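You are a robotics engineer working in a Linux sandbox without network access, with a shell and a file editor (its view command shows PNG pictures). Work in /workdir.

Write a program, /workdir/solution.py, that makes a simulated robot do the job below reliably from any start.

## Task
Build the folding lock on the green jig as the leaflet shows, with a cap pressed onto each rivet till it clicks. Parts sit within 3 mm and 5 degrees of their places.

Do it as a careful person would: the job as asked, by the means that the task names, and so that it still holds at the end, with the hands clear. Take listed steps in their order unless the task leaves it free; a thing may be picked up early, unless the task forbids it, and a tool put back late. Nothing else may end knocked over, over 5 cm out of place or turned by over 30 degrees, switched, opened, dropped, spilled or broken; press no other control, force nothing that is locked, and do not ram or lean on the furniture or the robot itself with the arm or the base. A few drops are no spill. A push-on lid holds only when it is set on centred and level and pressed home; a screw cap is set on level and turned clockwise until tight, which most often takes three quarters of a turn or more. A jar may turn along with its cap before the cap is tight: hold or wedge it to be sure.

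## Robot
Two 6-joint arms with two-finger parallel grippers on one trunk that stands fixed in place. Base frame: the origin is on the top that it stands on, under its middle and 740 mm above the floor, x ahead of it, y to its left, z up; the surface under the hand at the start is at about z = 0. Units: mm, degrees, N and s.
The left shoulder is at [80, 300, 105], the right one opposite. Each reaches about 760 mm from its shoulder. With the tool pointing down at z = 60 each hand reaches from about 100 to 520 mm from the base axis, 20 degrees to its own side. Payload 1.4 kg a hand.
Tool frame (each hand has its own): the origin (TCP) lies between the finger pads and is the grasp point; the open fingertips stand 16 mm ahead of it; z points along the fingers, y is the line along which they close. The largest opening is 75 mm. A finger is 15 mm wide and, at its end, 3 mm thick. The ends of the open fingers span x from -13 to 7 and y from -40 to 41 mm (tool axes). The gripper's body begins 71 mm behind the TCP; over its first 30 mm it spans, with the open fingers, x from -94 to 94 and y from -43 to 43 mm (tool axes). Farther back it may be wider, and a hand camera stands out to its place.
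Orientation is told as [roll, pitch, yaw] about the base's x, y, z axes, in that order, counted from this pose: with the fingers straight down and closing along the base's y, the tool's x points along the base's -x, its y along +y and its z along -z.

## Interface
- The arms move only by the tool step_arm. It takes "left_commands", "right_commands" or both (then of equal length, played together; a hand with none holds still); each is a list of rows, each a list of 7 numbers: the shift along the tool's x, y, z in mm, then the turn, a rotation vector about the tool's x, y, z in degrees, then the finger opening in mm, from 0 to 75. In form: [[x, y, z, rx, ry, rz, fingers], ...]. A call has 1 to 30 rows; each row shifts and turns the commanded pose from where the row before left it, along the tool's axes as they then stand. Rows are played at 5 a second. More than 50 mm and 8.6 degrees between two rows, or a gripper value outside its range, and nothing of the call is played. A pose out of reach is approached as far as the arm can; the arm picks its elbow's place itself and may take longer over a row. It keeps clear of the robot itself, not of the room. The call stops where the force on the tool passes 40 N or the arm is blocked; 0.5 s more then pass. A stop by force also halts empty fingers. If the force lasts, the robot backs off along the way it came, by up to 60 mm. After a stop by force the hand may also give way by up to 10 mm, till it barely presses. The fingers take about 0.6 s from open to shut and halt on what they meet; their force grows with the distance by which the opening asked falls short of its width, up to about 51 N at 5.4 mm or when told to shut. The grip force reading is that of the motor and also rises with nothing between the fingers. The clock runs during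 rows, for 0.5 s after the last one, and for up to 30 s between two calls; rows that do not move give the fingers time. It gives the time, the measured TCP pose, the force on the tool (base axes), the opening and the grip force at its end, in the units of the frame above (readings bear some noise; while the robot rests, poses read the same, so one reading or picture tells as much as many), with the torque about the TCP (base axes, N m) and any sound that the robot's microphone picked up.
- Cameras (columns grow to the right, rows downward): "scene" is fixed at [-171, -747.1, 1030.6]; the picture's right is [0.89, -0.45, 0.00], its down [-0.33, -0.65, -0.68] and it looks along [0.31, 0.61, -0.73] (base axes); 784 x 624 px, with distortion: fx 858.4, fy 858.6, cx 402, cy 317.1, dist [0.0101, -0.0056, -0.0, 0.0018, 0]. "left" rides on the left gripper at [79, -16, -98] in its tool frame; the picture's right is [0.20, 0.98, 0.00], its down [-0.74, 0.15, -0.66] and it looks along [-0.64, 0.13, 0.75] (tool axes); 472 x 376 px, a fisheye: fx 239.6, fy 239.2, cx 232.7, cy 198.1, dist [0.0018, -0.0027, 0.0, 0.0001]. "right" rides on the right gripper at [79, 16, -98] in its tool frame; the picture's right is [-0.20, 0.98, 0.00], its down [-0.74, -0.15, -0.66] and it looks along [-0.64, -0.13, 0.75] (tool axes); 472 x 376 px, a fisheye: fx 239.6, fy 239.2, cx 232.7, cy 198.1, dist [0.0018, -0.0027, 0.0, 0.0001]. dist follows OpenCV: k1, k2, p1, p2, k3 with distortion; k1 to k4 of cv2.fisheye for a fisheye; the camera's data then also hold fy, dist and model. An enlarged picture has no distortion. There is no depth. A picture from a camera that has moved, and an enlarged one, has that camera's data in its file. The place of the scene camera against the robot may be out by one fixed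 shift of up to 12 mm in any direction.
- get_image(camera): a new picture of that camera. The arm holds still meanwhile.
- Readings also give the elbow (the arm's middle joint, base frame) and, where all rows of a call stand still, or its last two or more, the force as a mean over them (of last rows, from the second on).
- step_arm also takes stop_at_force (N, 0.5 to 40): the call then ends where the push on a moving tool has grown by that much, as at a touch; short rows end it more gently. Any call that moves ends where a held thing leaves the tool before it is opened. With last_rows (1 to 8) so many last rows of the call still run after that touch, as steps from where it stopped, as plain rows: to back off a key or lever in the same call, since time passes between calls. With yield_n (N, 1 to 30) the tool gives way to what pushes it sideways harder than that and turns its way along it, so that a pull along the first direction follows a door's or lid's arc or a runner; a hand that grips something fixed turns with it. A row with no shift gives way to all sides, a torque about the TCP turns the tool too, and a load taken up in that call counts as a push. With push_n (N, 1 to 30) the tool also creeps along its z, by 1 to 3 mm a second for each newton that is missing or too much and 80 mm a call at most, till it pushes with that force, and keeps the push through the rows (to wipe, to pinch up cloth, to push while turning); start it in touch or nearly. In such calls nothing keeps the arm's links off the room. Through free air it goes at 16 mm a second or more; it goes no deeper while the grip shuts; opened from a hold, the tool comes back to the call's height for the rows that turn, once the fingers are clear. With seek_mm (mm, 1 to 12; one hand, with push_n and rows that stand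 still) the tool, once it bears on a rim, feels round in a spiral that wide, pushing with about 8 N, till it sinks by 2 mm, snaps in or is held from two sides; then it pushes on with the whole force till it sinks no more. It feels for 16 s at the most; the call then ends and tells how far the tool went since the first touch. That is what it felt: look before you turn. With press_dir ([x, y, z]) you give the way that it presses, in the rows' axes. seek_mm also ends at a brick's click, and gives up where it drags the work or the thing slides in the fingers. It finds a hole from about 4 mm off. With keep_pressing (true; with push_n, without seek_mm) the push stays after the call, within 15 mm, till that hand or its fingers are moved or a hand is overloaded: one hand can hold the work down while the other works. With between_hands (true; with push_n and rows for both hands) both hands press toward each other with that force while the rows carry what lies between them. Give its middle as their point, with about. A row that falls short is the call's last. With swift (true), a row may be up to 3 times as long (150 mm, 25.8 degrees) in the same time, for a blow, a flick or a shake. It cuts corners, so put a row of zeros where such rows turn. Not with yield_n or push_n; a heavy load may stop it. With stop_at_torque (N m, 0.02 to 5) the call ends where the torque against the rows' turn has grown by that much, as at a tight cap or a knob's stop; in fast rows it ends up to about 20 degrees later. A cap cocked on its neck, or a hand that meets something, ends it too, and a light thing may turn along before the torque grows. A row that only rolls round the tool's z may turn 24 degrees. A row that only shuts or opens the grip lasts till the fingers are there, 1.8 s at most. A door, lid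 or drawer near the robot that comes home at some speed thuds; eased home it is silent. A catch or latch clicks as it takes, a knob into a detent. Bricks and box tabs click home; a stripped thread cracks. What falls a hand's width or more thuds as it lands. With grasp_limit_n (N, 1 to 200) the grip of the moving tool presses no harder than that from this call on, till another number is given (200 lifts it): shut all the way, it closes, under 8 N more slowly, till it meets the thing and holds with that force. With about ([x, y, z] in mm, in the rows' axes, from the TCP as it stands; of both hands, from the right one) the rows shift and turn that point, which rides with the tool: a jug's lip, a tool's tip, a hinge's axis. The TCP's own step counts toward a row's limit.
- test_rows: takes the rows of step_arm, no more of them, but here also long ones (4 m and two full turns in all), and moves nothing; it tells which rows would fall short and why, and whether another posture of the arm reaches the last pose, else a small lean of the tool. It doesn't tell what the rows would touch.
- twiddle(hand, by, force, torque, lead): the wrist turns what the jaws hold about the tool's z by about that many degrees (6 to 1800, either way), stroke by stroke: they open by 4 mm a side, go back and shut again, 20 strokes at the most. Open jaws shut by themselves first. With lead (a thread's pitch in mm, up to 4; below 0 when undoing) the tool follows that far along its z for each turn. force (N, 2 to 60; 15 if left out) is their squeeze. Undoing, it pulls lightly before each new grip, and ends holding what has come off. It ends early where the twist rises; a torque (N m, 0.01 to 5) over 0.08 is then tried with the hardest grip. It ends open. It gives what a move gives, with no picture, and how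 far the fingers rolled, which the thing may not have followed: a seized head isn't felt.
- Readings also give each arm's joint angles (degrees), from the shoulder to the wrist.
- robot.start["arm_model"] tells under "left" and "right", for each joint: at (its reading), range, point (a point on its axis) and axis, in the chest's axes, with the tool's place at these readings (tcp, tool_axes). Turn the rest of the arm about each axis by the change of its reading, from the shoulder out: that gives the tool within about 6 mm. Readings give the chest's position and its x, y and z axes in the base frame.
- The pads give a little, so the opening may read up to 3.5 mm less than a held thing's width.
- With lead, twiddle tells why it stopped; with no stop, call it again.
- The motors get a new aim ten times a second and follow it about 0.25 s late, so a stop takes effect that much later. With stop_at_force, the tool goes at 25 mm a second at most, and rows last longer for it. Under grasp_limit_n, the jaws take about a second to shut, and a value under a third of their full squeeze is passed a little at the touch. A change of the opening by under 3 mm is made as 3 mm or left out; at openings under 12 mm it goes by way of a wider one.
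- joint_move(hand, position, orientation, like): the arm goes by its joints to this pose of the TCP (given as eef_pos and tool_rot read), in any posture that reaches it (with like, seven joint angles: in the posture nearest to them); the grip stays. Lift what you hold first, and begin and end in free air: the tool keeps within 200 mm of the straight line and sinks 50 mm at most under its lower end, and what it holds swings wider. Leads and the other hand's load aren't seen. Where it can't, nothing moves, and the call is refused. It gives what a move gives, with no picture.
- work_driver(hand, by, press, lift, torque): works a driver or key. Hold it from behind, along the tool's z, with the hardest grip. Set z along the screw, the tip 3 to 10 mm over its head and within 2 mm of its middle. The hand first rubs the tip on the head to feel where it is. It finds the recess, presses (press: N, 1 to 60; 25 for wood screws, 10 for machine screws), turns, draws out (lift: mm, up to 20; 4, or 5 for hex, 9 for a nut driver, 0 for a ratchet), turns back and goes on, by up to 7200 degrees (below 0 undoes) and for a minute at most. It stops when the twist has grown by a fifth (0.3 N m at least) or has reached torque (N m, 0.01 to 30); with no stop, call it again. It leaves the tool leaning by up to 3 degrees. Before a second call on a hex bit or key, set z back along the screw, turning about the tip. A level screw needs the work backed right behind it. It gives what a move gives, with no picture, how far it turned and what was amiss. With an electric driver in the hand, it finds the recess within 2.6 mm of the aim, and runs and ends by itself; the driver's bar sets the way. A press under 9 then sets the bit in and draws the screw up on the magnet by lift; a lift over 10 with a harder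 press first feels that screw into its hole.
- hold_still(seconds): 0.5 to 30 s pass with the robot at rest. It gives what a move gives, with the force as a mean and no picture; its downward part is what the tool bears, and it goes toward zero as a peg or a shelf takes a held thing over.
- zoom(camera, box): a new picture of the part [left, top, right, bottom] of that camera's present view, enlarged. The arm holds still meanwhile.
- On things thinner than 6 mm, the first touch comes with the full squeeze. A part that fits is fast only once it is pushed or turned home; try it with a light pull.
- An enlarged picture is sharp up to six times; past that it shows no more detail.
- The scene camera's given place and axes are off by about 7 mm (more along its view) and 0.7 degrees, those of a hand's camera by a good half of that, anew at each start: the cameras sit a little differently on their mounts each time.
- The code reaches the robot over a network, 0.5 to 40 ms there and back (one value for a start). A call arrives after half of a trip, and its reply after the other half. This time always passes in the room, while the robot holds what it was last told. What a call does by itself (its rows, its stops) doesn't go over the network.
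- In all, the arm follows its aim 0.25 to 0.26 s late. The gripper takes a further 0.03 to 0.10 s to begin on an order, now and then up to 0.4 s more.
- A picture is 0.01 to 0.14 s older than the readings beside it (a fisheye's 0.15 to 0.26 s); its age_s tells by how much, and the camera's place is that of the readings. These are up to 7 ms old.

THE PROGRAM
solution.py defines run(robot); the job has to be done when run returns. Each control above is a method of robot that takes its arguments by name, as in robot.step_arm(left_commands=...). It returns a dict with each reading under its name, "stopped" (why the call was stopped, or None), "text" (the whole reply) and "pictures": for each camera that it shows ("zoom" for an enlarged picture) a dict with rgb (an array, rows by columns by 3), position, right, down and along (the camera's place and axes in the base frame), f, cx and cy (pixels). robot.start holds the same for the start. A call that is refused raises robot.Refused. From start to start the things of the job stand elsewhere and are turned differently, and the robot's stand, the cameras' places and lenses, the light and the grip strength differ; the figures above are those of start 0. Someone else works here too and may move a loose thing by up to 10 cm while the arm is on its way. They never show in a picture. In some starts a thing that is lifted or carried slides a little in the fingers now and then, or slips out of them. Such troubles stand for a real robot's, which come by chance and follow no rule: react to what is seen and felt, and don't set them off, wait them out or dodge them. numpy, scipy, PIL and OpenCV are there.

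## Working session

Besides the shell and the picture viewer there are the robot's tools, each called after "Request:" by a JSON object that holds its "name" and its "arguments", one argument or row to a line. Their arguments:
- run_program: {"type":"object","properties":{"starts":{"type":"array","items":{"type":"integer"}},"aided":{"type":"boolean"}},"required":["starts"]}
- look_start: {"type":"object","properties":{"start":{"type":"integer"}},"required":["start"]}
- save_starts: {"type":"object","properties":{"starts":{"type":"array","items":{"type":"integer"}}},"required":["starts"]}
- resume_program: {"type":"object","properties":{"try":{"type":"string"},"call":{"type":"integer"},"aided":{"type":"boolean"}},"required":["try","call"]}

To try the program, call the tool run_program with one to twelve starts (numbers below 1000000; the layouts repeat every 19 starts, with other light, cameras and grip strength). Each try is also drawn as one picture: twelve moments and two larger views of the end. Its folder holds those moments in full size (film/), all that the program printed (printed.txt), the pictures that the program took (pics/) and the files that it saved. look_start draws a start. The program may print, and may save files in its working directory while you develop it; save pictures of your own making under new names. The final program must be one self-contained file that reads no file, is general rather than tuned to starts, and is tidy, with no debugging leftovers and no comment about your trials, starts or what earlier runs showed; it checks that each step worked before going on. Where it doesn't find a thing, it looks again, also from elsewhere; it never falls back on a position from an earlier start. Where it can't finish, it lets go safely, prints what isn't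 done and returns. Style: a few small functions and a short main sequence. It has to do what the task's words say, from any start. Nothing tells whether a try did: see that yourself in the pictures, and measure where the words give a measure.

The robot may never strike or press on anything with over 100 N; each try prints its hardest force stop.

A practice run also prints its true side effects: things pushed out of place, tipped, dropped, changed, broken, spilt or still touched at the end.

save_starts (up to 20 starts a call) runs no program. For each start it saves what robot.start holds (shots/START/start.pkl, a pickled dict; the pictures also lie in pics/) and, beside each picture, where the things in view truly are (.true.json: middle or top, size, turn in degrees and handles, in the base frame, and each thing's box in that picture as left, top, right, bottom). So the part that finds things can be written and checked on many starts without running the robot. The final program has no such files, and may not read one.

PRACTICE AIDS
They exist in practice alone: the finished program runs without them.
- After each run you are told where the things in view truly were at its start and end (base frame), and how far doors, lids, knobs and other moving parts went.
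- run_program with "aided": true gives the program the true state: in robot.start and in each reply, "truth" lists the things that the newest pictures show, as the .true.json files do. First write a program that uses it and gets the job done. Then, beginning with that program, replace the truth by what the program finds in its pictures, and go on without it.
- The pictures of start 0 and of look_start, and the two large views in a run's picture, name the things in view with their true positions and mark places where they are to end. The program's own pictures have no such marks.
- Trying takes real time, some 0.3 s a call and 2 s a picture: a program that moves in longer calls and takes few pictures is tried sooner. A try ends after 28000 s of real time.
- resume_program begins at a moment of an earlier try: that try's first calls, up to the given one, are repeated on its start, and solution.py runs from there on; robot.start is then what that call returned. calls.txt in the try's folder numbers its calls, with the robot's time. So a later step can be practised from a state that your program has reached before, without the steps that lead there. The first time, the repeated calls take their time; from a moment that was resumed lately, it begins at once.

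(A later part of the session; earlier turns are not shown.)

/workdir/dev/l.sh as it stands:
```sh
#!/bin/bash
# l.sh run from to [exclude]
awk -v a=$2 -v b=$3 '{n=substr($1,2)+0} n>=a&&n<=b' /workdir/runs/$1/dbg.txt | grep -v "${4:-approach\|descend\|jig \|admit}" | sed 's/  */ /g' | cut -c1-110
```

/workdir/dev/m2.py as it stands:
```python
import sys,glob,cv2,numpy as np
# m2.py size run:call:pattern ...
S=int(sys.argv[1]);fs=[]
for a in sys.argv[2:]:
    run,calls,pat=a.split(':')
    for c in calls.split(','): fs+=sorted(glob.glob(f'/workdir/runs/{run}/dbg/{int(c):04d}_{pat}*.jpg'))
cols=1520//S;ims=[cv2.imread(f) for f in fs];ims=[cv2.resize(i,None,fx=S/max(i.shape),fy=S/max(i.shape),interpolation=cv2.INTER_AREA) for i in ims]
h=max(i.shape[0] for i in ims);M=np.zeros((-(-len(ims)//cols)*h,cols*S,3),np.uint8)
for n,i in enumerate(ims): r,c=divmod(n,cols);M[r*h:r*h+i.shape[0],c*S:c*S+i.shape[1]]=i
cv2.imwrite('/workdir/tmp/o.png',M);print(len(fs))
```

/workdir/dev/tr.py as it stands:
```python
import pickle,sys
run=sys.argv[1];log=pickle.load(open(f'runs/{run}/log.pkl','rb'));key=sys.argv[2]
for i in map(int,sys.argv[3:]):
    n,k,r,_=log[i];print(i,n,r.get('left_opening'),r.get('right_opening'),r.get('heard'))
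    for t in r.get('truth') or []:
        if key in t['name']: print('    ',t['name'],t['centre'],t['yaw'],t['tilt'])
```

Request:
{"name": "run_program", "arguments": {
  "starts": [84,85,86,87,88,89,90,91,92,93],
  "aided": true
}}

```text
start 84: the program ran to its end; ended at 1282 s after 910 calls; force stops 0; side effects: none; picture: runs/030_start84/film.png
truly, at the start (base frame, mm): green link jig middle [355.0, 65.0, 19.0], turned -90.0 degrees; steel rivet middle [332.0, -348.0, 22.0], turned 154.0 degrees; steel rivet middle [345.0, -256.0, 22.0], turned -173.0 degrees; steel rivet middle [355.0, -202.0, 22.0], turned -110.0 degrees; steel rivet middle [494.0, -337.0, 22.0], turned 37.0 degrees; steel rivet middle [237.0, -378.0, 7.0], turned 178.0 degrees; steel rivet middle [430.0, -215.0, 22.0], turned 161.0 degrees; black link middle [255.0, 385.0, 21.0], turned -90.0 degrees; black link middle [303.0, 385.0, 21.0], turned -90.0 degrees; black link middle [351.0, 385.0, 21.0], turned -90.0 degrees; black link middle [399.0, 385.0, 21.0], turned -90.0 degrees; black link middle [447.0, 385.0, 21.0], turned -90.0 degrees; black link middle [495.0, 385.0, 21.0], turned -90.0 degrees; orange lock head middle [487.0, -255.0, 24.0], turned -90.0 degrees; orange rivet cap middle [477.0, -130.0, 6.0], turned -129.0 degrees; orange rivet cap middle [240.0, -162.0, 15.0], turned 47.0 degrees
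truly, at the end (base frame, mm): green link jig middle [355.0, 65.0, 19.0], turned -90.0 degrees; black link middle [355.0, 117.0, 22.0], turned -161.0 degrees; black link middle [355.0, 38.0, 22.0], turned -162.0 degrees; black link middle [355.0, 77.0, 29.0], turned -18.0 degrees; black link middle [355.0, -3.0, 29.0], turned -19.0 degrees; black link middle [355.0, -43.0, 22.0], turned -162.0 degrees; black link middle [355.0, -83.0, 29.0], turned -18.0 degrees; orange lock head middle [415.0, 181.0, 29.0], turned -90.0 degrees; orange rivet cap middle [295.0, -63.0, 39.0], turned 63.0 degrees; orange rivet cap middle [415.0, 137.0, 39.0], turned -120.0 degrees; orange rivet cap middle [415.0, 57.0, 39.0], turned -115.0 degrees; orange rivet cap middle [295.0, 97.0, 39.0], turned -143.0 degrees; orange rivet cap middle [415.0, -23.0, 39.0], turned -133.0 degrees; orange rivet cap middle [295.0, 17.0, 39.0], turned 145.0 degrees; link board middle [375.0, 385.0, 9.0], turned -90.0 degrees; rivet board middle [375.0, -255.0, 5.0], turned -90.0 degrees
[909] All parts are in their places.
[909] t 1282 real 2087
[910] VERDICT ok 0

start 85: the program ran to its end; ended at 1359 s after 905 calls; force stops 0; side effects: none; picture: runs/030_start85/film.png
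truly, at the start (base frame, mm): green link jig middle [355.0, 65.0, 19.0], turned -90.0 degrees; steel rivet middle [435.0, -142.0, 7.0], turned 7.0 degrees; steel rivet middle [379.0, -343.0, 22.0], turned -159.0 degrees; steel rivet middle [275.0, -371.0, 7.0], turned -38.0 degrees; steel rivet middle [552.0, -179.0, 7.0], turned -127.0 degrees; steel rivet middle [414.0, -193.0, 22.0], turned -29.0 degrees; steel rivet middle [445.0, -326.0, 22.0], turned 21.0 degrees; black link middle [255.0, 385.0, 21.0], turned -90.0 degrees; black link middle [303.0, 385.0, 21.0], turned -90.0 degrees; black link middle [351.0, 385.0, 21.0], turned -90.0 degrees; black link middle [399.0, 385.0, 21.0], turned -90.0 degrees; black link middle [447.0, 385.0, 21.0], turned -90.0 degrees; black link middle [495.0, 385.0, 21.0], turned -90.0 degrees; orange lock head middle [514.0, -321.0, 24.0], turned 108.0 degrees; orange rivet cap middle [461.0, -231.0, 15.0], turned -77.0 degrees; orange rivet cap middle [495.0, -220.0, 15.0], turned -77.0 degrees
truly, at the end (base frame, mm): green link jig middle [355.0, 65.0, 19.0], turned -90.0 degrees; black link middle [355.0, -3.0, 29.0], turned -18.0 degrees; black link middle [355.0, 38.0, 22.0], turned -162.0 degrees; black link middle [355.0, -43.0, 22.0], turned -162.0 degrees; black link middle [355.0, 117.0, 22.0], turned -162.0 degrees; black link middle [355.0, 77.0, 29.0], turned -19.0 degrees; black link middle [355.0, -83.0, 29.0], turned -19.0 degrees; orange lock head middle [415.0, 182.0, 29.0], turned -90.0 degrees; orange rivet cap middle [415.0, -23.0, 39.0], turned 167.0 degrees; orange rivet cap middle [295.0, -63.0, 39.0], turned -49.0 degrees; orange rivet cap middle [295.0, 97.0, 39.0], turned -83.0 degrees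; orange rivet cap middle [415.0, 57.0, 39.0], turned 69.0 degrees; orange rivet cap middle [295.0, 17.0, 39.0], turned -60.0 degrees; orange rivet cap middle [415.0, 137.0, 39.0], turned 72.0 degrees; link board middle [375.0, 385.0, 9.0], turned -90.0 degrees; rivet board middle [375.0, -255.0, 5.0], turned -90.0 degrees
[904] All parts are in their places.
[904] t 1359 real 2033
[905] VERDICT ok 0

start 86: the program ran to its end; ended at 1640 s after 1084 calls; force stops 0; side effects: none; picture: runs/030_start86/film.png
truly, at the start (base frame, mm): green link jig middle [355.0, 65.0, 19.0], turned -90.0 degrees; steel rivet middle [419.0, -306.0, 22.0], turned -84.0 degrees; steel rivet middle [289.0, -235.0, 22.0], turned 34.0 degrees; steel rivet middle [328.0, -276.0, 22.0], turned -121.0 degrees; steel rivet middle [402.0, -150.0, 13.0], turned 51.0 degrees; steel rivet middle [264.0, -348.0, 22.0], turned -171.0 degrees; steel rivet middle [325.0, -165.0, 22.0], turned -144.0 degrees; black link middle [255.0, 385.0, 21.0], turned -90.0 degrees; black link middle [303.0, 385.0, 21.0], turned -90.0 degrees; black link middle [351.0, 385.0, 21.0], turned -90.0 degrees; black link middle [399.0, 385.0, 21.0], turned -90.0 degrees; black link middle [447.0, 385.0, 21.0], turned -90.0 degrees; black link middle [495.0, 385.0, 21.0], turned -90.0 degrees; orange lock head middle [487.0, -255.0, 24.0], turned -90.0 degrees; orange rivet cap middle [253.0, -185.0, 15.0], turned 9.0 degrees; orange rivet cap middle [353.0, -324.0, 15.0], turned 125.0 degrees
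truly, at the end (base frame, mm): green link jig middle [355.0, 65.0, 19.0], turned -90.0 degrees; black link middle [355.0, 117.0, 22.0], turned -161.0 degrees; black link middle [356.0, 37.0, 22.0], turned -162.0 degrees; black link middle [355.0, 77.0, 29.0], turned -18.0 degrees; black link middle [355.0, -43.0, 22.0], turned -162.0 degrees; black link middle [355.0, -3.0, 29.0], turned -19.0 degrees; black link middle [355.0, -83.0, 29.0], turned -18.0 degrees; orange lock head middle [415.0, 182.0, 29.0], turned -90.0 degrees; orange rivet cap middle [415.0, 137.0, 39.0], turned -115.0 degrees; orange rivet cap middle [295.0, 17.0, 39.0], turned -174.0 degrees; orange rivet cap middle [295.0, 97.0, 39.0], turned -91.0 degrees; orange rivet cap middle [295.0, -63.0, 39.0], turned 116.0 degrees; orange rivet cap middle [415.0, -23.0, 39.0], turned 19.0 degrees; orange rivet cap middle [415.0, 57.0, 39.0], turned -29.0 degrees; rivet board middle [375.0, -255.0, 5.0], turned -90.0 degrees; link board middle [375.0, 385.0, 9.0], turned -90.0 degrees
[413] Trouble: stopped in row 5 (left hand): the held thing left the tool; the commanded pose is now the measured one
[414] Trouble: the link is not between the fingers
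[731] Trouble: a cap is no longer where it was
[906] Trouble: no cap could be gripped
[1083] All parts are in their places.
[1083] t 1640 real 2327
[1084] VERDICT ok 0

start 87: the program ran to its end; ended at 1508 s after 985 calls; force stops 0; side effects: none; picture: runs/030_start87/film.png
truly, at the start (base frame, mm): green link jig middle [305.0, 15.0, 19.0], turned -90.0 degrees; steel rivet middle [426.0, -223.0, 22.0], turned -116.0 degrees; steel rivet middle [292.0, -341.0, 22.0], turned -178.0 degrees; steel rivet middle [330.0, -322.0, 22.0], turned -153.0 degrees; steel rivet middle [291.0, -257.0, 22.0], turned -45.0 degrees; steel rivet middle [202.0, -359.0, 22.0], turned 26.0 degrees; black link middle [205.0, 335.0, 21.0], turned -90.0 degrees; black link middle [253.0, 335.0, 21.0], turned -90.0 degrees; black link middle [301.0, 335.0, 21.0], turned -90.0 degrees; black link middle [349.0, 335.0, 21.0], turned -90.0 degrees; black link middle [397.0, 335.0, 21.0], turned -90.0 degrees; black link middle [445.0, 335.0, 21.0], turned -90.0 degrees; orange lock head middle [496.0, -341.0, 20.0], turned 63.0 degrees; orange rivet cap middle [209.0, -399.0, 15.0], turned 76.0 degrees; orange rivet cap middle [287.0, -211.0, 15.0], turned -160.0 degrees; orange rivet cap middle [244.0, -361.0, 15.0], turned 100.0 degrees
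truly, at the end (base frame, mm): green link jig middle [305.0, 15.0, 19.0], turned -90.0 degrees; black link middle [305.0, -53.0, 29.0], turned -19.0 degrees; black link middle [306.0, -93.0, 22.0], turned -161.0 degrees; black link middle [305.0, -13.0, 22.0], turned -162.0 degrees; black link middle [305.0, 67.0, 22.0], turned -162.0 degrees; black link middle [305.0, -133.0, 29.0], turned -18.0 degrees; black link middle [305.0, 27.0, 29.0], turned -19.0 degrees; orange lock head middle [365.0, 131.0, 29.0], turned -90.0 degrees; orange rivet cap middle [365.0, 87.0, 39.0], turned 154.0 degrees; orange rivet cap middle [365.0, 7.0, 39.0], turned 21.0 degrees; orange rivet cap middle [365.0, -73.0, 39.0], turned 146.0 degrees; orange rivet cap middle [245.0, -113.0, 39.0], turned -161.0 degrees; orange rivet cap middle [245.0, 47.0, 39.0], turned 37.0 degrees; orange rivet cap middle [245.0, -33.0, 39.0], turned -140.0 degrees; rivet board middle [325.0, -305.0, 5.0], turned -90.0 degrees; link board middle [325.0, 335.0, 9.0], turned -90.0 degrees
[373] Trouble: stopped in row 8 (left hand): the held thing left the tool; the commanded pose is now the measured one
[374] Trouble: the link is not between the fingers
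[505] Trouble: no link could be gripped
[984] All parts are in their places.
[984] t 1508 real 2261
[985] VERDICT ok 0

start 88: the program ran to its end; ended at 1152 s after 811 calls; force stops 0; side effects: none; picture: runs/030_start88/film.png
truly, at the start (base frame, mm): green link jig middle [355.0, 65.0, 19.0], turned -90.0 degrees; steel rivet middle [241.0, -174.0, 22.0], turned -57.0 degrees; steel rivet middle [366.0, -357.0, 22.0], turned 179.0 degrees; steel rivet middle [240.0, -318.0, 22.0], turned -93.0 degrees; steel rivet middle [307.0, -254.0, 22.0], turned -7.0 degrees; steel rivet middle [369.0, -232.0, 22.0], turned -66.0 degrees; steel rivet middle [335.0, -169.0, 22.0], turned -58.0 degrees; black link middle [255.0, 385.0, 21.0], turned -90.0 degrees; black link middle [303.0, 385.0, 21.0], turned -90.0 degrees; black link middle [351.0, 385.0, 21.0], turned -90.0 degrees; black link middle [399.0, 385.0, 21.0], turned -90.0 degrees; black link middle [447.0, 385.0, 21.0], turned -90.0 degrees; black link middle [495.0, 385.0, 21.0], turned -90.0 degrees; orange lock head middle [475.0, -270.0, 24.0], turned -93.0 degrees; orange rivet cap middle [445.0, -177.0, 15.0], turned 10.0 degrees; orange rivet cap middle [337.0, -279.0, 15.0], turned 84.0 degrees
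truly, at the end (base frame, mm): green link jig middle [355.0, 65.0, 19.0], turned -90.0 degrees; black link middle [355.0, 37.0, 22.0], turned -162.0 degrees; black link middle [355.0, 117.0, 22.0], turned -162.0 degrees; black link middle [356.0, -43.0, 22.0], turned -162.0 degrees; black link middle [355.0, 77.0, 29.0], turned -18.0 degrees; black link middle [355.0, -3.0, 29.0], turned -19.0 degrees; black link middle [355.0, -83.0, 29.0], turned -19.0 degrees; orange lock head middle [415.0, 181.0, 29.0], turned -90.0 degrees; orange rivet cap middle [295.0, 17.0, 39.0], turned 50.0 degrees; orange rivet cap middle [415.0, 57.0, 39.0], turned 131.0 degrees; orange rivet cap middle [295.0, -63.0, 39.0], turned 96.0 degrees; orange rivet cap middle [415.0, 137.0, 39.0], turned -171.0 degrees; orange rivet cap middle [415.0, -23.0, 39.0], turned 149.0 degrees; orange rivet cap middle [295.0, 97.0, 39.0], turned 1.0 degrees; rivet board middle [363.0, -264.0, 5.0], turned -93.0 degrees; link board middle [375.0, 385.0, 9.0], turned -90.0 degrees
[810] All parts are in their places.
[810] t 1152 real 1930
[811] VERDICT ok 0

start 89: the program ran to its end; ended at 1363 s after 919 calls; force stops 0; side effects: none; picture: runs/030_start89/film.png
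truly, at the start (base frame, mm): green link jig middle [304.0, -11.0, 19.0], turned -174.0 degrees; steel rivet middle [340.0, -377.0, 7.0], turned 161.0 degrees; steel rivet middle [505.0, -328.0, 22.0], turned -177.0 degrees; steel rivet middle [291.0, -229.0, 22.0], turned -158.0 degrees; steel rivet middle [413.0, -307.0, 22.0], turned -129.0 degrees; steel rivet middle [347.0, -296.0, 22.0], turned -134.0 degrees; steel rivet middle [303.0, -268.0, 22.0], turned -27.0 degrees; black link middle [255.0, 385.0, 21.0], turned -90.0 degrees; black link middle [303.0, 385.0, 21.0], turned -90.0 degrees; black link middle [351.0, 385.0, 21.0], turned -90.0 degrees; black link middle [399.0, 385.0, 21.0], turned -90.0 degrees; black link middle [447.0, 385.0, 21.0], turned -90.0 degrees; black link middle [495.0, 385.0, 21.0], turned -90.0 degrees; orange lock head middle [490.0, -230.0, 24.0], turned -42.0 degrees; orange rivet cap middle [361.0, -195.0, 15.0], turned -90.0 degrees; orange rivet cap middle [257.0, -305.0, 15.0], turned 102.0 degrees
truly, at the end (base frame, mm): green link jig middle [304.0, -11.0, 19.0], turned -174.0 degrees; black link middle [356.0, -5.0, 22.0], turned 114.0 degrees; black link middle [197.0, -22.0, 22.0], turned 115.0 degrees; black link middle [276.0, -13.0, 22.0], turned 114.0 degrees; black link middle [237.0, -18.0, 29.0], turned -103.0 degrees; black link middle [316.0, -9.0, 29.0], turned -103.0 degrees; black link middle [157.0, -26.0, 29.0], turned -102.0 degrees; orange lock head middle [426.0, -59.0, 29.0], turned -174.0 degrees; orange rivet cap middle [382.0, -63.0, 39.0], turned -22.0 degrees; orange rivet cap middle [302.0, -71.0, 39.0], turned 152.0 degrees; orange rivet cap middle [170.0, 35.0, 39.0], turned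 -159.0 degrees; orange rivet cap middle [330.0, 52.0, 39.0], turned -166.0 degrees; orange rivet cap middle [223.0, -79.0, 39.0], turned -10.0 degrees; orange rivet cap middle [250.0, 44.0, 39.0], turned 24.0 degrees; link board middle [375.0, 385.0, 9.0], turned -90.0 degrees; rivet board middle [375.0, -255.0, 5.0], turned -90.0 degrees
[918] All parts are in their places.
[918] t 1363 real 2185
[919] VERDICT ok 0

start 90: the program ran to its end; ended at 1238 s after 834 calls; force stops 0; side effects: none; picture: runs/030_start90/film.png
truly, at the start (base frame, mm): green link jig middle [305.0, 15.0, 19.0], turned -90.0 degrees; steel rivet middle [194.0, -422.0, 7.0], turned 0.0 degrees; steel rivet middle [332.0, -399.0, 22.0], turned 91.0 degrees; steel rivet middle [275.0, -267.0, 22.0], turned -20.0 degrees; steel rivet middle [306.0, -221.0, 22.0], turned -169.0 degrees; steel rivet middle [327.0, -349.0, 22.0], turned 179.0 degrees; black link middle [205.0, 335.0, 21.0], turned -90.0 degrees; black link middle [253.0, 335.0, 21.0], turned -90.0 degrees; black link middle [301.0, 335.0, 21.0], turned -90.0 degrees; black link middle [349.0, 335.0, 21.0], turned -90.0 degrees; black link middle [397.0, 335.0, 21.0], turned -90.0 degrees; black link middle [445.0, 335.0, 21.0], turned -90.0 degrees; orange lock head middle [461.0, -270.0, 24.0], turned 21.0 degrees; orange rivet cap middle [222.0, -212.0, 15.0], turned -80.0 degrees; orange rivet cap middle [234.0, -296.0, 15.0], turned 123.0 degrees; orange rivet cap middle [354.0, -279.0, 15.0], turned -110.0 degrees
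truly, at the end (base frame, mm): green link jig middle [305.0, 15.0, 19.0], turned -90.0 degrees; black link middle [305.0, -53.0, 29.0], turned -19.0 degrees; black link middle [305.0, -93.0, 22.0], turned -162.0 degrees; black link middle [306.0, -13.0, 22.0], turned -162.0 degrees; black link middle [305.0, 67.0, 22.0], turned -162.0 degrees; black link middle [305.0, 27.0, 29.0], turned -19.0 degrees; black link middle [305.0, -133.0, 29.0], turned -19.0 degrees; orange lock head middle [365.0, 131.0, 29.0], turned -90.0 degrees; orange rivet cap middle [365.0, 7.0, 39.0], turned 83.0 degrees; orange rivet cap middle [245.0, -113.0, 39.0], turned 167.0 degrees; orange rivet cap middle [246.0, -33.0, 39.0], turned -54.0 degrees; orange rivet cap middle [245.0, 47.0, 39.0], turned 59.0 degrees; orange rivet cap middle [365.0, 87.0, 39.0], turned 107.0 degrees; orange rivet cap middle [365.0, -73.0, 39.0], turned 168.0 degrees; rivet board middle [325.0, -305.0, 5.0], turned -90.0 degrees; link board middle [325.0, 335.0, 9.0], turned -90.0 degrees
[833] All parts are in their places.
[833] t 1238 real 1944
[834] VERDICT ok 0

start 91: the program ran to its end; ended at 1060 s after 775 calls; force stops 0; side effects: none; picture: runs/030_start91/film.png
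truly, at the start (base frame, mm): green link jig middle [355.0, 115.0, 19.0], turned -90.0 degrees; steel rivet middle [299.0, -172.0, 22.0], turned 144.0 degrees; steel rivet middle [301.0, -260.0, 22.0], turned -2.0 degrees; steel rivet middle [431.0, -151.0, 22.0], turned 95.0 degrees; steel rivet middle [484.0, -146.0, 22.0], turned 165.0 degrees; steel rivet middle [372.0, -212.0, 22.0], turned -46.0 degrees; steel rivet middle [252.0, -148.0, 22.0], turned -157.0 degrees; black link middle [255.0, 435.0, 21.0], turned -90.0 degrees; black link middle [303.0, 435.0, 21.0], turned -90.0 degrees; black link middle [351.0, 435.0, 21.0], turned -90.0 degrees; black link middle [399.0, 435.0, 21.0], turned -90.0 degrees; black link middle [447.0, 435.0, 21.0], turned -90.0 degrees; black link middle [495.0, 435.0, 21.0], turned -90.0 degrees; orange lock head middle [489.0, -230.0, 24.0], turned -94.0 degrees; orange rivet cap middle [351.0, -286.0, 15.0], turned -35.0 degrees; orange rivet cap middle [248.0, -104.0, 6.0], turned 173.0 degrees
truly, at the end (base frame, mm): green link jig middle [355.0, 115.0, 19.0], turned -90.0 degrees; black link middle [355.0, 167.0, 22.0], turned -162.0 degrees; black link middle [355.0, 87.0, 22.0], turned -161.0 degrees; black link middle [355.0, 7.0, 22.0], turned -162.0 degrees; black link middle [355.0, 46.0, 29.0], turned -18.0 degrees; black link middle [355.0, 127.0, 29.0], turned -19.0 degrees; black link middle [355.0, -33.0, 29.0], turned -19.0 degrees; orange lock head middle [415.0, 231.0, 29.0], turned -90.0 degrees; orange rivet cap middle [415.0, 187.0, 39.0], turned -162.0 degrees; orange rivet cap middle [295.0, 147.0, 39.0], turned 75.0 degrees; orange rivet cap middle [415.0, 107.0, 39.0], turned -48.0 degrees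; orange rivet cap middle [415.0, 27.0, 39.0], turned -18.0 degrees; link board middle [375.0, 435.0, 9.0], turned -90.0 degrees; green t-shirt middle [313.0, -497.0, 41.0], its own corners (two of the hem, then the upper outer ends) [[444.0, -498.0, 3.0], [297.0, -521.0, 2.0], [409.0, -392.0, 1.0], [398.0, -564.0, 1.0]], the middle of its top edge [182.0, -471.0, 8.0], 13% lying open; rivet board middle [377.0, -224.0, 5.0], turned -94.0 degrees; folding lock leaflet middle [615.0, 115.0, 133.0], turned -90.0 degrees
[774] All parts are in their places.
[774] t 1060 real 1701
[775] VERDICT ok 0

start 92: the program ran to its end; ended at 2768 s after 1628 calls; force stops 0; side effects: none; picture: runs/030_start92/film.png
truly, at the start (base frame, mm): green link jig middle [306.0, -39.0, 19.0], turned -94.0 degrees; steel rivet middle [388.0, -477.0, 7.0], turned -146.0 degrees; steel rivet middle [320.0, -374.0, 22.0], turned 145.0 degrees; steel rivet middle [415.0, -404.0, 22.0], turned 24.0 degrees; steel rivet middle [379.0, -310.0, 22.0], turned -153.0 degrees; steel rivet middle [299.0, -446.0, 22.0], turned 91.0 degrees; steel rivet middle [307.0, -415.0, 22.0], turned -90.0 degrees; black link middle [255.0, 285.0, 21.0], turned -90.0 degrees; black link middle [303.0, 285.0, 21.0], turned -90.0 degrees; black link middle [351.0, 285.0, 21.0], turned -90.0 degrees; black link middle [399.0, 285.0, 21.0], turned -90.0 degrees; black link middle [447.0, 285.0, 21.0], turned -90.0 degrees; black link middle [495.0, 285.0, 21.0], turned -90.0 degrees; orange lock head middle [527.0, -328.0, 24.0], turned 125.0 degrees; orange rivet cap middle [428.0, -485.0, 6.0], turned 13.0 degrees; orange rivet cap middle [284.0, -312.0, 15.0], turned 14.0 degrees
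truly, at the end (base frame, mm): green link jig middle [306.0, -39.0, 19.0], turned -94.0 degrees; black link middle [298.0, -147.0, 22.0], turned -165.0 degrees; black link middle [310.0, 13.0, 22.0], turned -166.0 degrees; black link middle [304.0, -67.0, 22.0], turned -166.0 degrees; black link middle [307.0, -27.0, 29.0], turned -23.0 degrees; black link middle [301.0, -107.0, 29.0], turned -23.0 degrees; black link middle [296.0, -187.0, 29.0], turned -22.0 degrees; orange lock head middle [374.0, 73.0, 29.0], turned -94.0 degrees; orange rivet cap middle [237.0, -163.0, 39.0], turned 57.0 degrees; orange rivet cap middle [249.0, -3.0, 39.0], turned 67.0 degrees; orange rivet cap middle [365.0, -51.0, 39.0], turned -9.0 degrees; orange rivet cap middle [359.0, -131.0, 39.0], turned -70.0 degrees; orange rivet cap middle [243.0, -83.0, 39.0], turned 126.0 degrees; orange rivet cap middle [371.0, 29.0, 39.0], turned 144.0 degrees; rivet board middle [375.0, -355.0, 5.0], turned -90.0 degrees; link board middle [375.0, 285.0, 9.0], turned -90.0 degrees
[533] Trouble: stopped in row 15 (right hand): the held thing left the tool; the commanded pose is now the measured one
[534] Trouble: the link is not between the fingers
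[624] Trouble: no link could be gripped
[721] Trouble: a link is no longer where it was
[810] Trouble: no link could be gripped
[900] Trouble: no link could be gripped
[991] Trouble: no link could be gripped
[1079] Trouble: a link is no longer where it was
[1172] Trouble: a link is no longer where it was
[1627] All parts are in their places.
[1627] t 2768 real 3414
[1628] VERDICT ok 0

start 93: the program ran to its end; ended at 1177 s after 823 calls; force stops 0; side effects: none; picture: runs/030_start93/film.png
truly, at the start (base frame, mm): green link jig middle [305.0, 65.0, 19.0], turned -90.0 degrees; steel rivet middle [265.0, -215.0, 22.0], turned -136.0 degrees; steel rivet middle [221.0, -293.0, 22.0], turned 44.0 degrees; steel rivet middle [147.0, -353.0, 7.0], turned 97.0 degrees; steel rivet middle [424.0, -173.0, 22.0], turned -116.0 degrees; steel rivet middle [219.0, -218.0, 22.0], turned -4.0 degrees; steel rivet middle [271.0, -300.0, 22.0], turned 93.0 degrees; black link middle [205.0, 385.0, 21.0], turned -90.0 degrees; black link middle [253.0, 385.0, 21.0], turned -90.0 degrees; black link middle [301.0, 385.0, 21.0], turned -90.0 degrees; black link middle [349.0, 385.0, 21.0], turned -90.0 degrees; black link middle [397.0, 385.0, 21.0], turned -90.0 degrees; black link middle [445.0, 385.0, 21.0], turned -90.0 degrees; orange lock head middle [433.0, -261.0, 24.0], turned -89.0 degrees; orange rivet cap middle [330.0, -151.0, 6.0], turned 172.0 degrees; orange rivet cap middle [234.0, -172.0, 15.0], turned 160.0 degrees
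truly, at the end (base frame, mm): green link jig middle [305.0, 65.0, 19.0], turned -90.0 degrees; black link middle [305.0, -83.0, 29.0], turned -19.0 degrees; black link middle [305.0, 38.0, 22.0], turned -162.0 degrees; black link middle [305.0, 117.0, 22.0], turned -161.0 degrees; black link middle [305.0, -3.0, 29.0], turned -19.0 degrees; black link middle [305.0, -44.0, 22.0], turned -162.0 degrees; black link middle [305.0, 77.0, 29.0], turned -18.0 degrees; orange lock head middle [365.0, 182.0, 29.0], turned -90.0 degrees; orange rivet cap middle [245.0, -63.0, 39.0], turned 127.0 degrees; orange rivet cap middle [365.0, 137.0, 39.0], turned 13.0 degrees; orange rivet cap middle [245.0, 17.0, 39.0], turned -133.0 degrees; orange rivet cap middle [365.0, 57.0, 39.0], turned 156.0 degrees; orange rivet cap middle [245.0, 97.0, 39.0], turned -51.0 degrees; orange rivet cap middle [365.0, -23.0, 39.0], turned 119.0 degrees; link board middle [325.0, 385.0, 9.0], turned -90.0 degrees; rivet board middle [321.0, -263.0, 5.0], turned -89.0 degrees
[822] All parts are in their places.
[822] t 1177 real 1858
[823] VERDICT ok 0
```

```bash
cd /workdir; X="approach\|descend\|jig \|seat\|admit lock\|hold"; echo 86; dev/l.sh 030_start86 725 1010 "$X\|admit link" | head -50; echo 87; dev/l.sh 030_start87 365 620 "$X\|admit cap" | head -50; echo 92; dev/l.sh 030_start92 520 1290 "$X\|admit cap" | head -70
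```

```text
86
[725] push 10: gap -4.0 [-0.23 -1.31] [0.7, -0.1, 9.9] w16.4
[726] push 15: gap -6.0 [ 0.09 -1.8 ] [0.2, -0.5, 13.9] snap w16.4
[729] pick right cap [ 423.23 -217.87 14.73] tilt 1 ypr [121. 17. -0.]
[731] examine 0.00 [ 0.04 -0.13 -8.43 -0.5 -0.15 -0. ]
[731] Trouble: a cap is no longer where it was
[809] inspect 15 faulty []
[821] admit cap [ 368.79 -231.1 14.62] tilt 0 0.93
[821] admit cap [ 345.46 -336.64 15.1 ] tilt 1 0.89
[821] admit cap [ 499.89 -367.72 14.94] tilt 2 0.85
[821] admit cap [ 418.76 -382.29 5.05] tilt 84 0.73
[821] scan missing [0, 0, 0, 0] real 1762
[821] pick right cap [ 499.89 -367.72 14.94] tilt 2 ypr [-104. 17. 1.]
[824] examine 0.91 [-0.29 -0.9 0.39 0.41 0.95 -1.61]
[834] BUILD right cap 3 ypr [163. 18. 0.] t=1281 real 1784
[844] push 3: gap 0.2 [-0.36 0.1 ] [0.8, 1.6, 3.6] w16.8
[845] push 10: gap -2.0 [-1.88 0.79] [-0.2, 0.6, 9.3] w16.8
[846] push 15: gap -4.7 [-2.59 0.19] [-1.0, -1.4, 13.9] snap w16.8
[849] pick right cap [ 345.46 -336.64 15.1 ] tilt 1 ypr [-107. 5. -0.]
[852] examine 0.88 [ 0.61 -0.7 0.22 -0.22 -0.18 -0.63]
[858] BUILD right cap 4 ypr [-47. 7. -0.] t=1325 real 1866
[866] push 3: gap 0.9 [ 0.11 -1.07] [1.4, 0.0, 4.5] w16.8
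[867] push 10: gap -0.8 [ 0.29 -2.06] [-0.7, 0.0, 11.9] w16.8
[868] push 15: gap -1.5 [ 0.06 -2.33] [-0.2, 0.6, 16.8] w16.8
[869] push 20: gap -3.5 [-0.53 -2.55] [-1.2, -0.5, 19.3] snap w16.8
[872] pick right cap [ 368.79 -231.1 14.62] tilt 0 ypr [-87. 12. 0.]
[874] examine 0.90 [ 0.13 0.64 -0.05 -0.4 -0.03 -0.45]
[882] BUILD right cap 5 ypr [-77. 13. 0.] t=1358 real 1938
[891] push 3: gap -0.7 [-0.84 -0.54] [-0.6, -1.3, 2.1] w17.2
[892] push 10: gap -2.8 [-0.78 -1.31] [-4.2, -2.6, 9.0] w17.2
[893] push 15: gap -4.9 [-0.6 -2.12] [-0.4, -0.5, 14.9] snap w16.8
[896] rake cap [ 418.76 -382.29 5.05]
[898] examine 0.71 [-3.05 -0.34 -1.83 0.23 -2.26 1.35]
[904] push 6: gap -1.8 [-2.71 3.2 ] [2.3, 0.0, 7.4] w0.0
[905] push 6: gap -5.6 [-8.24 8.11] [0.6, 1.1, 3.2] w0.0
[906] Trouble: no cap could be gripped
[990] inspect 18 faulty []
[997] admit cap [ 418.26 -401.38 6.75] tilt 180 0.73
[997] scan missing [0, 0, 0, 0] real 2179
[997] pick right cap [ 418.26 -401.38 6.75] tilt 180 ypr [88. 30. -0.]
[1000] examine 0.70 [-0.54 0.76 0.09 -0.79 -0.35 -0.04]
[1007] down right [ 133.7 -150. 9. ] tilt 90 ypr [ 0. -40. 0.]
87
[371] BUILD left link 2 ypr [-18. 0. -0.] t=579 real 789
[373] Trouble: stopped in row 8 (left hand): the held thing left the tool; the commanded pose is now the measu
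[374] Trouble: the link is not between the fingers
[421] admit link [196.12 339.43 19.32] tilt 0 0.64
[421] admit link [437.81 341.54 21.56] tilt 1 0.63
[443] inspect 9 faulty []
[456] scan missing [0, 0, 1, 0] real 1037
[456] pick left link [437.81 341.54 21.56] tilt 1 ypr [-90. 1. 1.]
[458] examine 0.81 [-0.56 0.24 0.32 -0.77 -0.07 0.02]
[465] BUILD left link 2 ypr [-18. 0. -0.] t=779 real 1059
[474] push 3: gap -0.6 [ 0.92 -1.04] [0.1, 1.0, 1.4] w23.4
[479] pick left link [196.12 339.43 19.32] tilt 0 ypr [-89. -6. -0.]
[481] examine 0.76 [-0.22 -1.25 2.33 -1.85 -1.07 -0.54]
[490] BUILD left link 4 ypr [-18. -6. -0.] t=809 real 1105
[500] push 3: gap -0.9 [0.95 0.05] [-0.3, 1.9, 1.9] w23.0
[505] Trouble: no link could be gripped
[545] admit link [386.47 221.5 12.93] tilt 9 0.49
[571] inspect 11 faulty []
[584] scan missing [0, 0, 0, 0] real 1317
[584] pick left link [386.47 221.5 12.93] tilt 9 ypr [-64. -12. -7.]
[586] examine 0.49 [ -6.61 -5.78 -8.32 9.31 11.23 179.18]
[586] pick left link [392.6 218.45 3.4 ] tilt 1 ypr [-66. -12. 1.]
[588] examine 0.78 [ -8.48 -5.63 15.17 -30.9 6.45 1.74]
[588] pick left link [385.64 224.24 18.02] tilt 31 ypr [-47. -24. -30.]
[590] examine 0.53 [-2. 0.18 -2.58 -1.39 -1.06 -0.79]
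[596] down left [170. -50. 0.] tilt 0 ypr [-90. -36. -0.]
[603] pick right link [170. -50. 3.5] tilt 0 ypr [90. 6. 0.]
[606] examine 0.89 [ 2.3 3.14 0.89 -2.03 -2.14 179.25]
[606] pick left link [173.05 -52.22 4.39] tilt 2 ypr [-91. -19. 1.]
[609] examine 0.81 [ 1.75 -0.28 -1.24 -1.19 -1.61 0.14]
[619] BUILD left link 6 ypr [-18. -20. -0.] t=1042 real 1380
92
[521] examine 0.90 [ 1.41 0.44 0.2 0.68 -0.98 -0.31]
[531] BUILD right link 6 ypr [-23. -0. 0.] t=823 real 1081
[533] Trouble: stopped in row 15 (right hand): the held thing left the tool; the commanded pose is now the mea
[534] Trouble: the link is not between the fingers
[612] inspect 11 faulty []
[624] scan missing [0, 0, 1, 0] real 1314
[624] Trouble: no link could be gripped
[675] admit link [308.55 368.14 1.91] tilt 11 0.43
[706] inspect 11 faulty []
[718] scan missing [0, 0, 0, 0] real 1504
[718] rake link [308.55 368.14 1.91]
[721] examine 0.33 [ -1.7 0.23 7.24 -0.32 -22.87 -178.46]
[721] Trouble: a link is no longer where it was
[797] inspect 11 faulty []
[810] scan missing [0, 0, 1, 0] real 1723
[810] Trouble: no link could be gripped
[887] inspect 11 faulty []
[900] scan missing [0, 0, 1, 0] real 1931
[900] Trouble: no link could be gripped
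[949] admit link [ 288.17 -127.02 22.2 ] tilt 28 0.56
[969] inspect 11 faulty []
[982] scan missing [0, 0, 0, 0] real 2098
[982] put aside [('link', array([ 288., -127., 22.]))]
[982] rake link [ 288.17 -127.02 22.2 ]
[985] examine 0.73 [-0.37 2.31 -0.12 28.71 -2.71 -0.47]
[989] push 6: gap 1.3 [-1.04 -1.15] [0.5, -1.5, 8.0] w0.0
[990] push 6: gap -6.0 [ 3.13 -1.24] [1.9, 1.4, 3.7] w0.0
[991] Trouble: no link could be gripped
[1040] admit link [ 255.3 -128.57 21.15] tilt 3 0.61
[1063] inspect 11 faulty []
[1077] scan missing [0, 0, 0, 0] real 2287
[1077] put aside [('link', array([ 255., -129., 21.]))]
[1077] pick left link [ 255.3 -128.57 21.15] tilt 3 ypr [-10. -15. 1.]
[1079] examine 0.33 [ 3. -0.7 1.38 0.29 -1.62 0.3 ]
[1079] Trouble: a link is no longer where it was
[1126] admit link [ 254.6 -128.9 29.12] tilt 9 0.71
[1153] inspect 11 faulty []
[1166] scan missing [0, 0, 0, 0] real 2452
[1166] put aside [('link', array([ 255., -129., 29.]))]
[1166] pick right link [ 254.6 -128.9 29.12] tilt 9 ypr [170. 14. 4.]
[1169] examine 0.65 [ -1.29 1.89 -5.62 -5.06 17.09 -179.07]
[1169] pick left link [ 254.49 -128.05 23.26] tilt 8 ypr [-11. -17. 7.]
[1172] examine 0.34 [ 4.62 -0.32 -0.7 -0.79 0.8 -179.69]
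[1172] Trouble: a link is no longer where it was
[1227] admit link [ 255.06 -128.88 21.38] tilt 5 0.54
[1249] inspect 11 faulty []
[1264] scan missing [0, 0, 0, 0] real 2651
[1264] put aside [('link', array([ 255., -129., 21.]))]
[1264] pick right link [ 255.06 -128.88 21.38] tilt 5 ypr [-9. 2. 3.]
[1267] examine 0.63 [ 0.51 -0.44 2.34 18.25 1.98 -0.71]
[1267] pick left link [ 254.53 -127.36 23.57] tilt 16 ypr [ -7. -17. -15.]
[1270] examine 0.62 [-1.09 -0.82 -2.33 -7.04 0.77 0.31]
[1270] pick right link [ 255.75 -127.81 21.31] tilt 10 ypr [171. 12. 8.]
[1273] examine 0.73 [ 1.4 1.69 0.95 7.37 -2.02 -0.06]
[1273] pick left link [ 254.19 -128.66 22.25] tilt 16 ypr [ -7. -16. -15.]
[1276] examine 0.65 [ -0.45 -3.85 -4.4 -15.73 -3.08 1.05]
[1276] pick right link [ 255.5 -127.27 17.17] tilt 1 ypr [-9. 5. 0.]
[1279] examine 0.70 [ 0.22 0.98 -0.01 0.36 -0.23 -0.32]
[1287] down right [ 150. -140. 0.] tilt 0 ypr [121. 7. 0.]
```

```bash
cd /workdir && export OMP_NUM_THREADS=1 OPENBLAS_NUM_THREADS=1 && python3 dev/tr.py 030_start92 black 536 985 1079 1169 1279| cut -c1-70 | grep -v "22.0\] -16[56].0 0\|29.0\] -23.0 0"; python3 dev/tr.py 030_start87 black 586 | cut -c1-70; python3 dev/m2.py 380 030_start92:985,1079,1172,1279:exam 030_start87:586,588,590:exam 030_start86:898:exam
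```

```text
536 step_arm 35.2 12.0 None
     black link [301.0, -107.0, 28.0] -23.0 0
     black link [284.0, -127.0, 31.0] 4.0 19
985 zoom None None None
     black link [301.0, -107.0, 28.0] -23.0 0
     black link [284.0, -127.0, 31.0] 4.0 19
1079 zoom None None None
     black link [250.0, -128.0, 24.0] -9.0 14
1169 zoom None None None
     black link [250.0, -128.0, 24.0] -9.0 14
1279 zoom None None None
     black link [250.0, -128.0, 24.0] -9.0 14
586 zoom None None None
     black link [305.0, -53.0, 29.0] -19.0 0
     black link [306.0, -93.0, 22.0] -162.0 0
     black link [305.0, -13.0, 22.0] -162.0 0
     black link [305.0, 66.0, 22.0] -161.0 0
     black link [394.0, 216.0, 15.0] -66.0 26
     black link [305.0, 26.0, 29.0] -19.0 0
8
```

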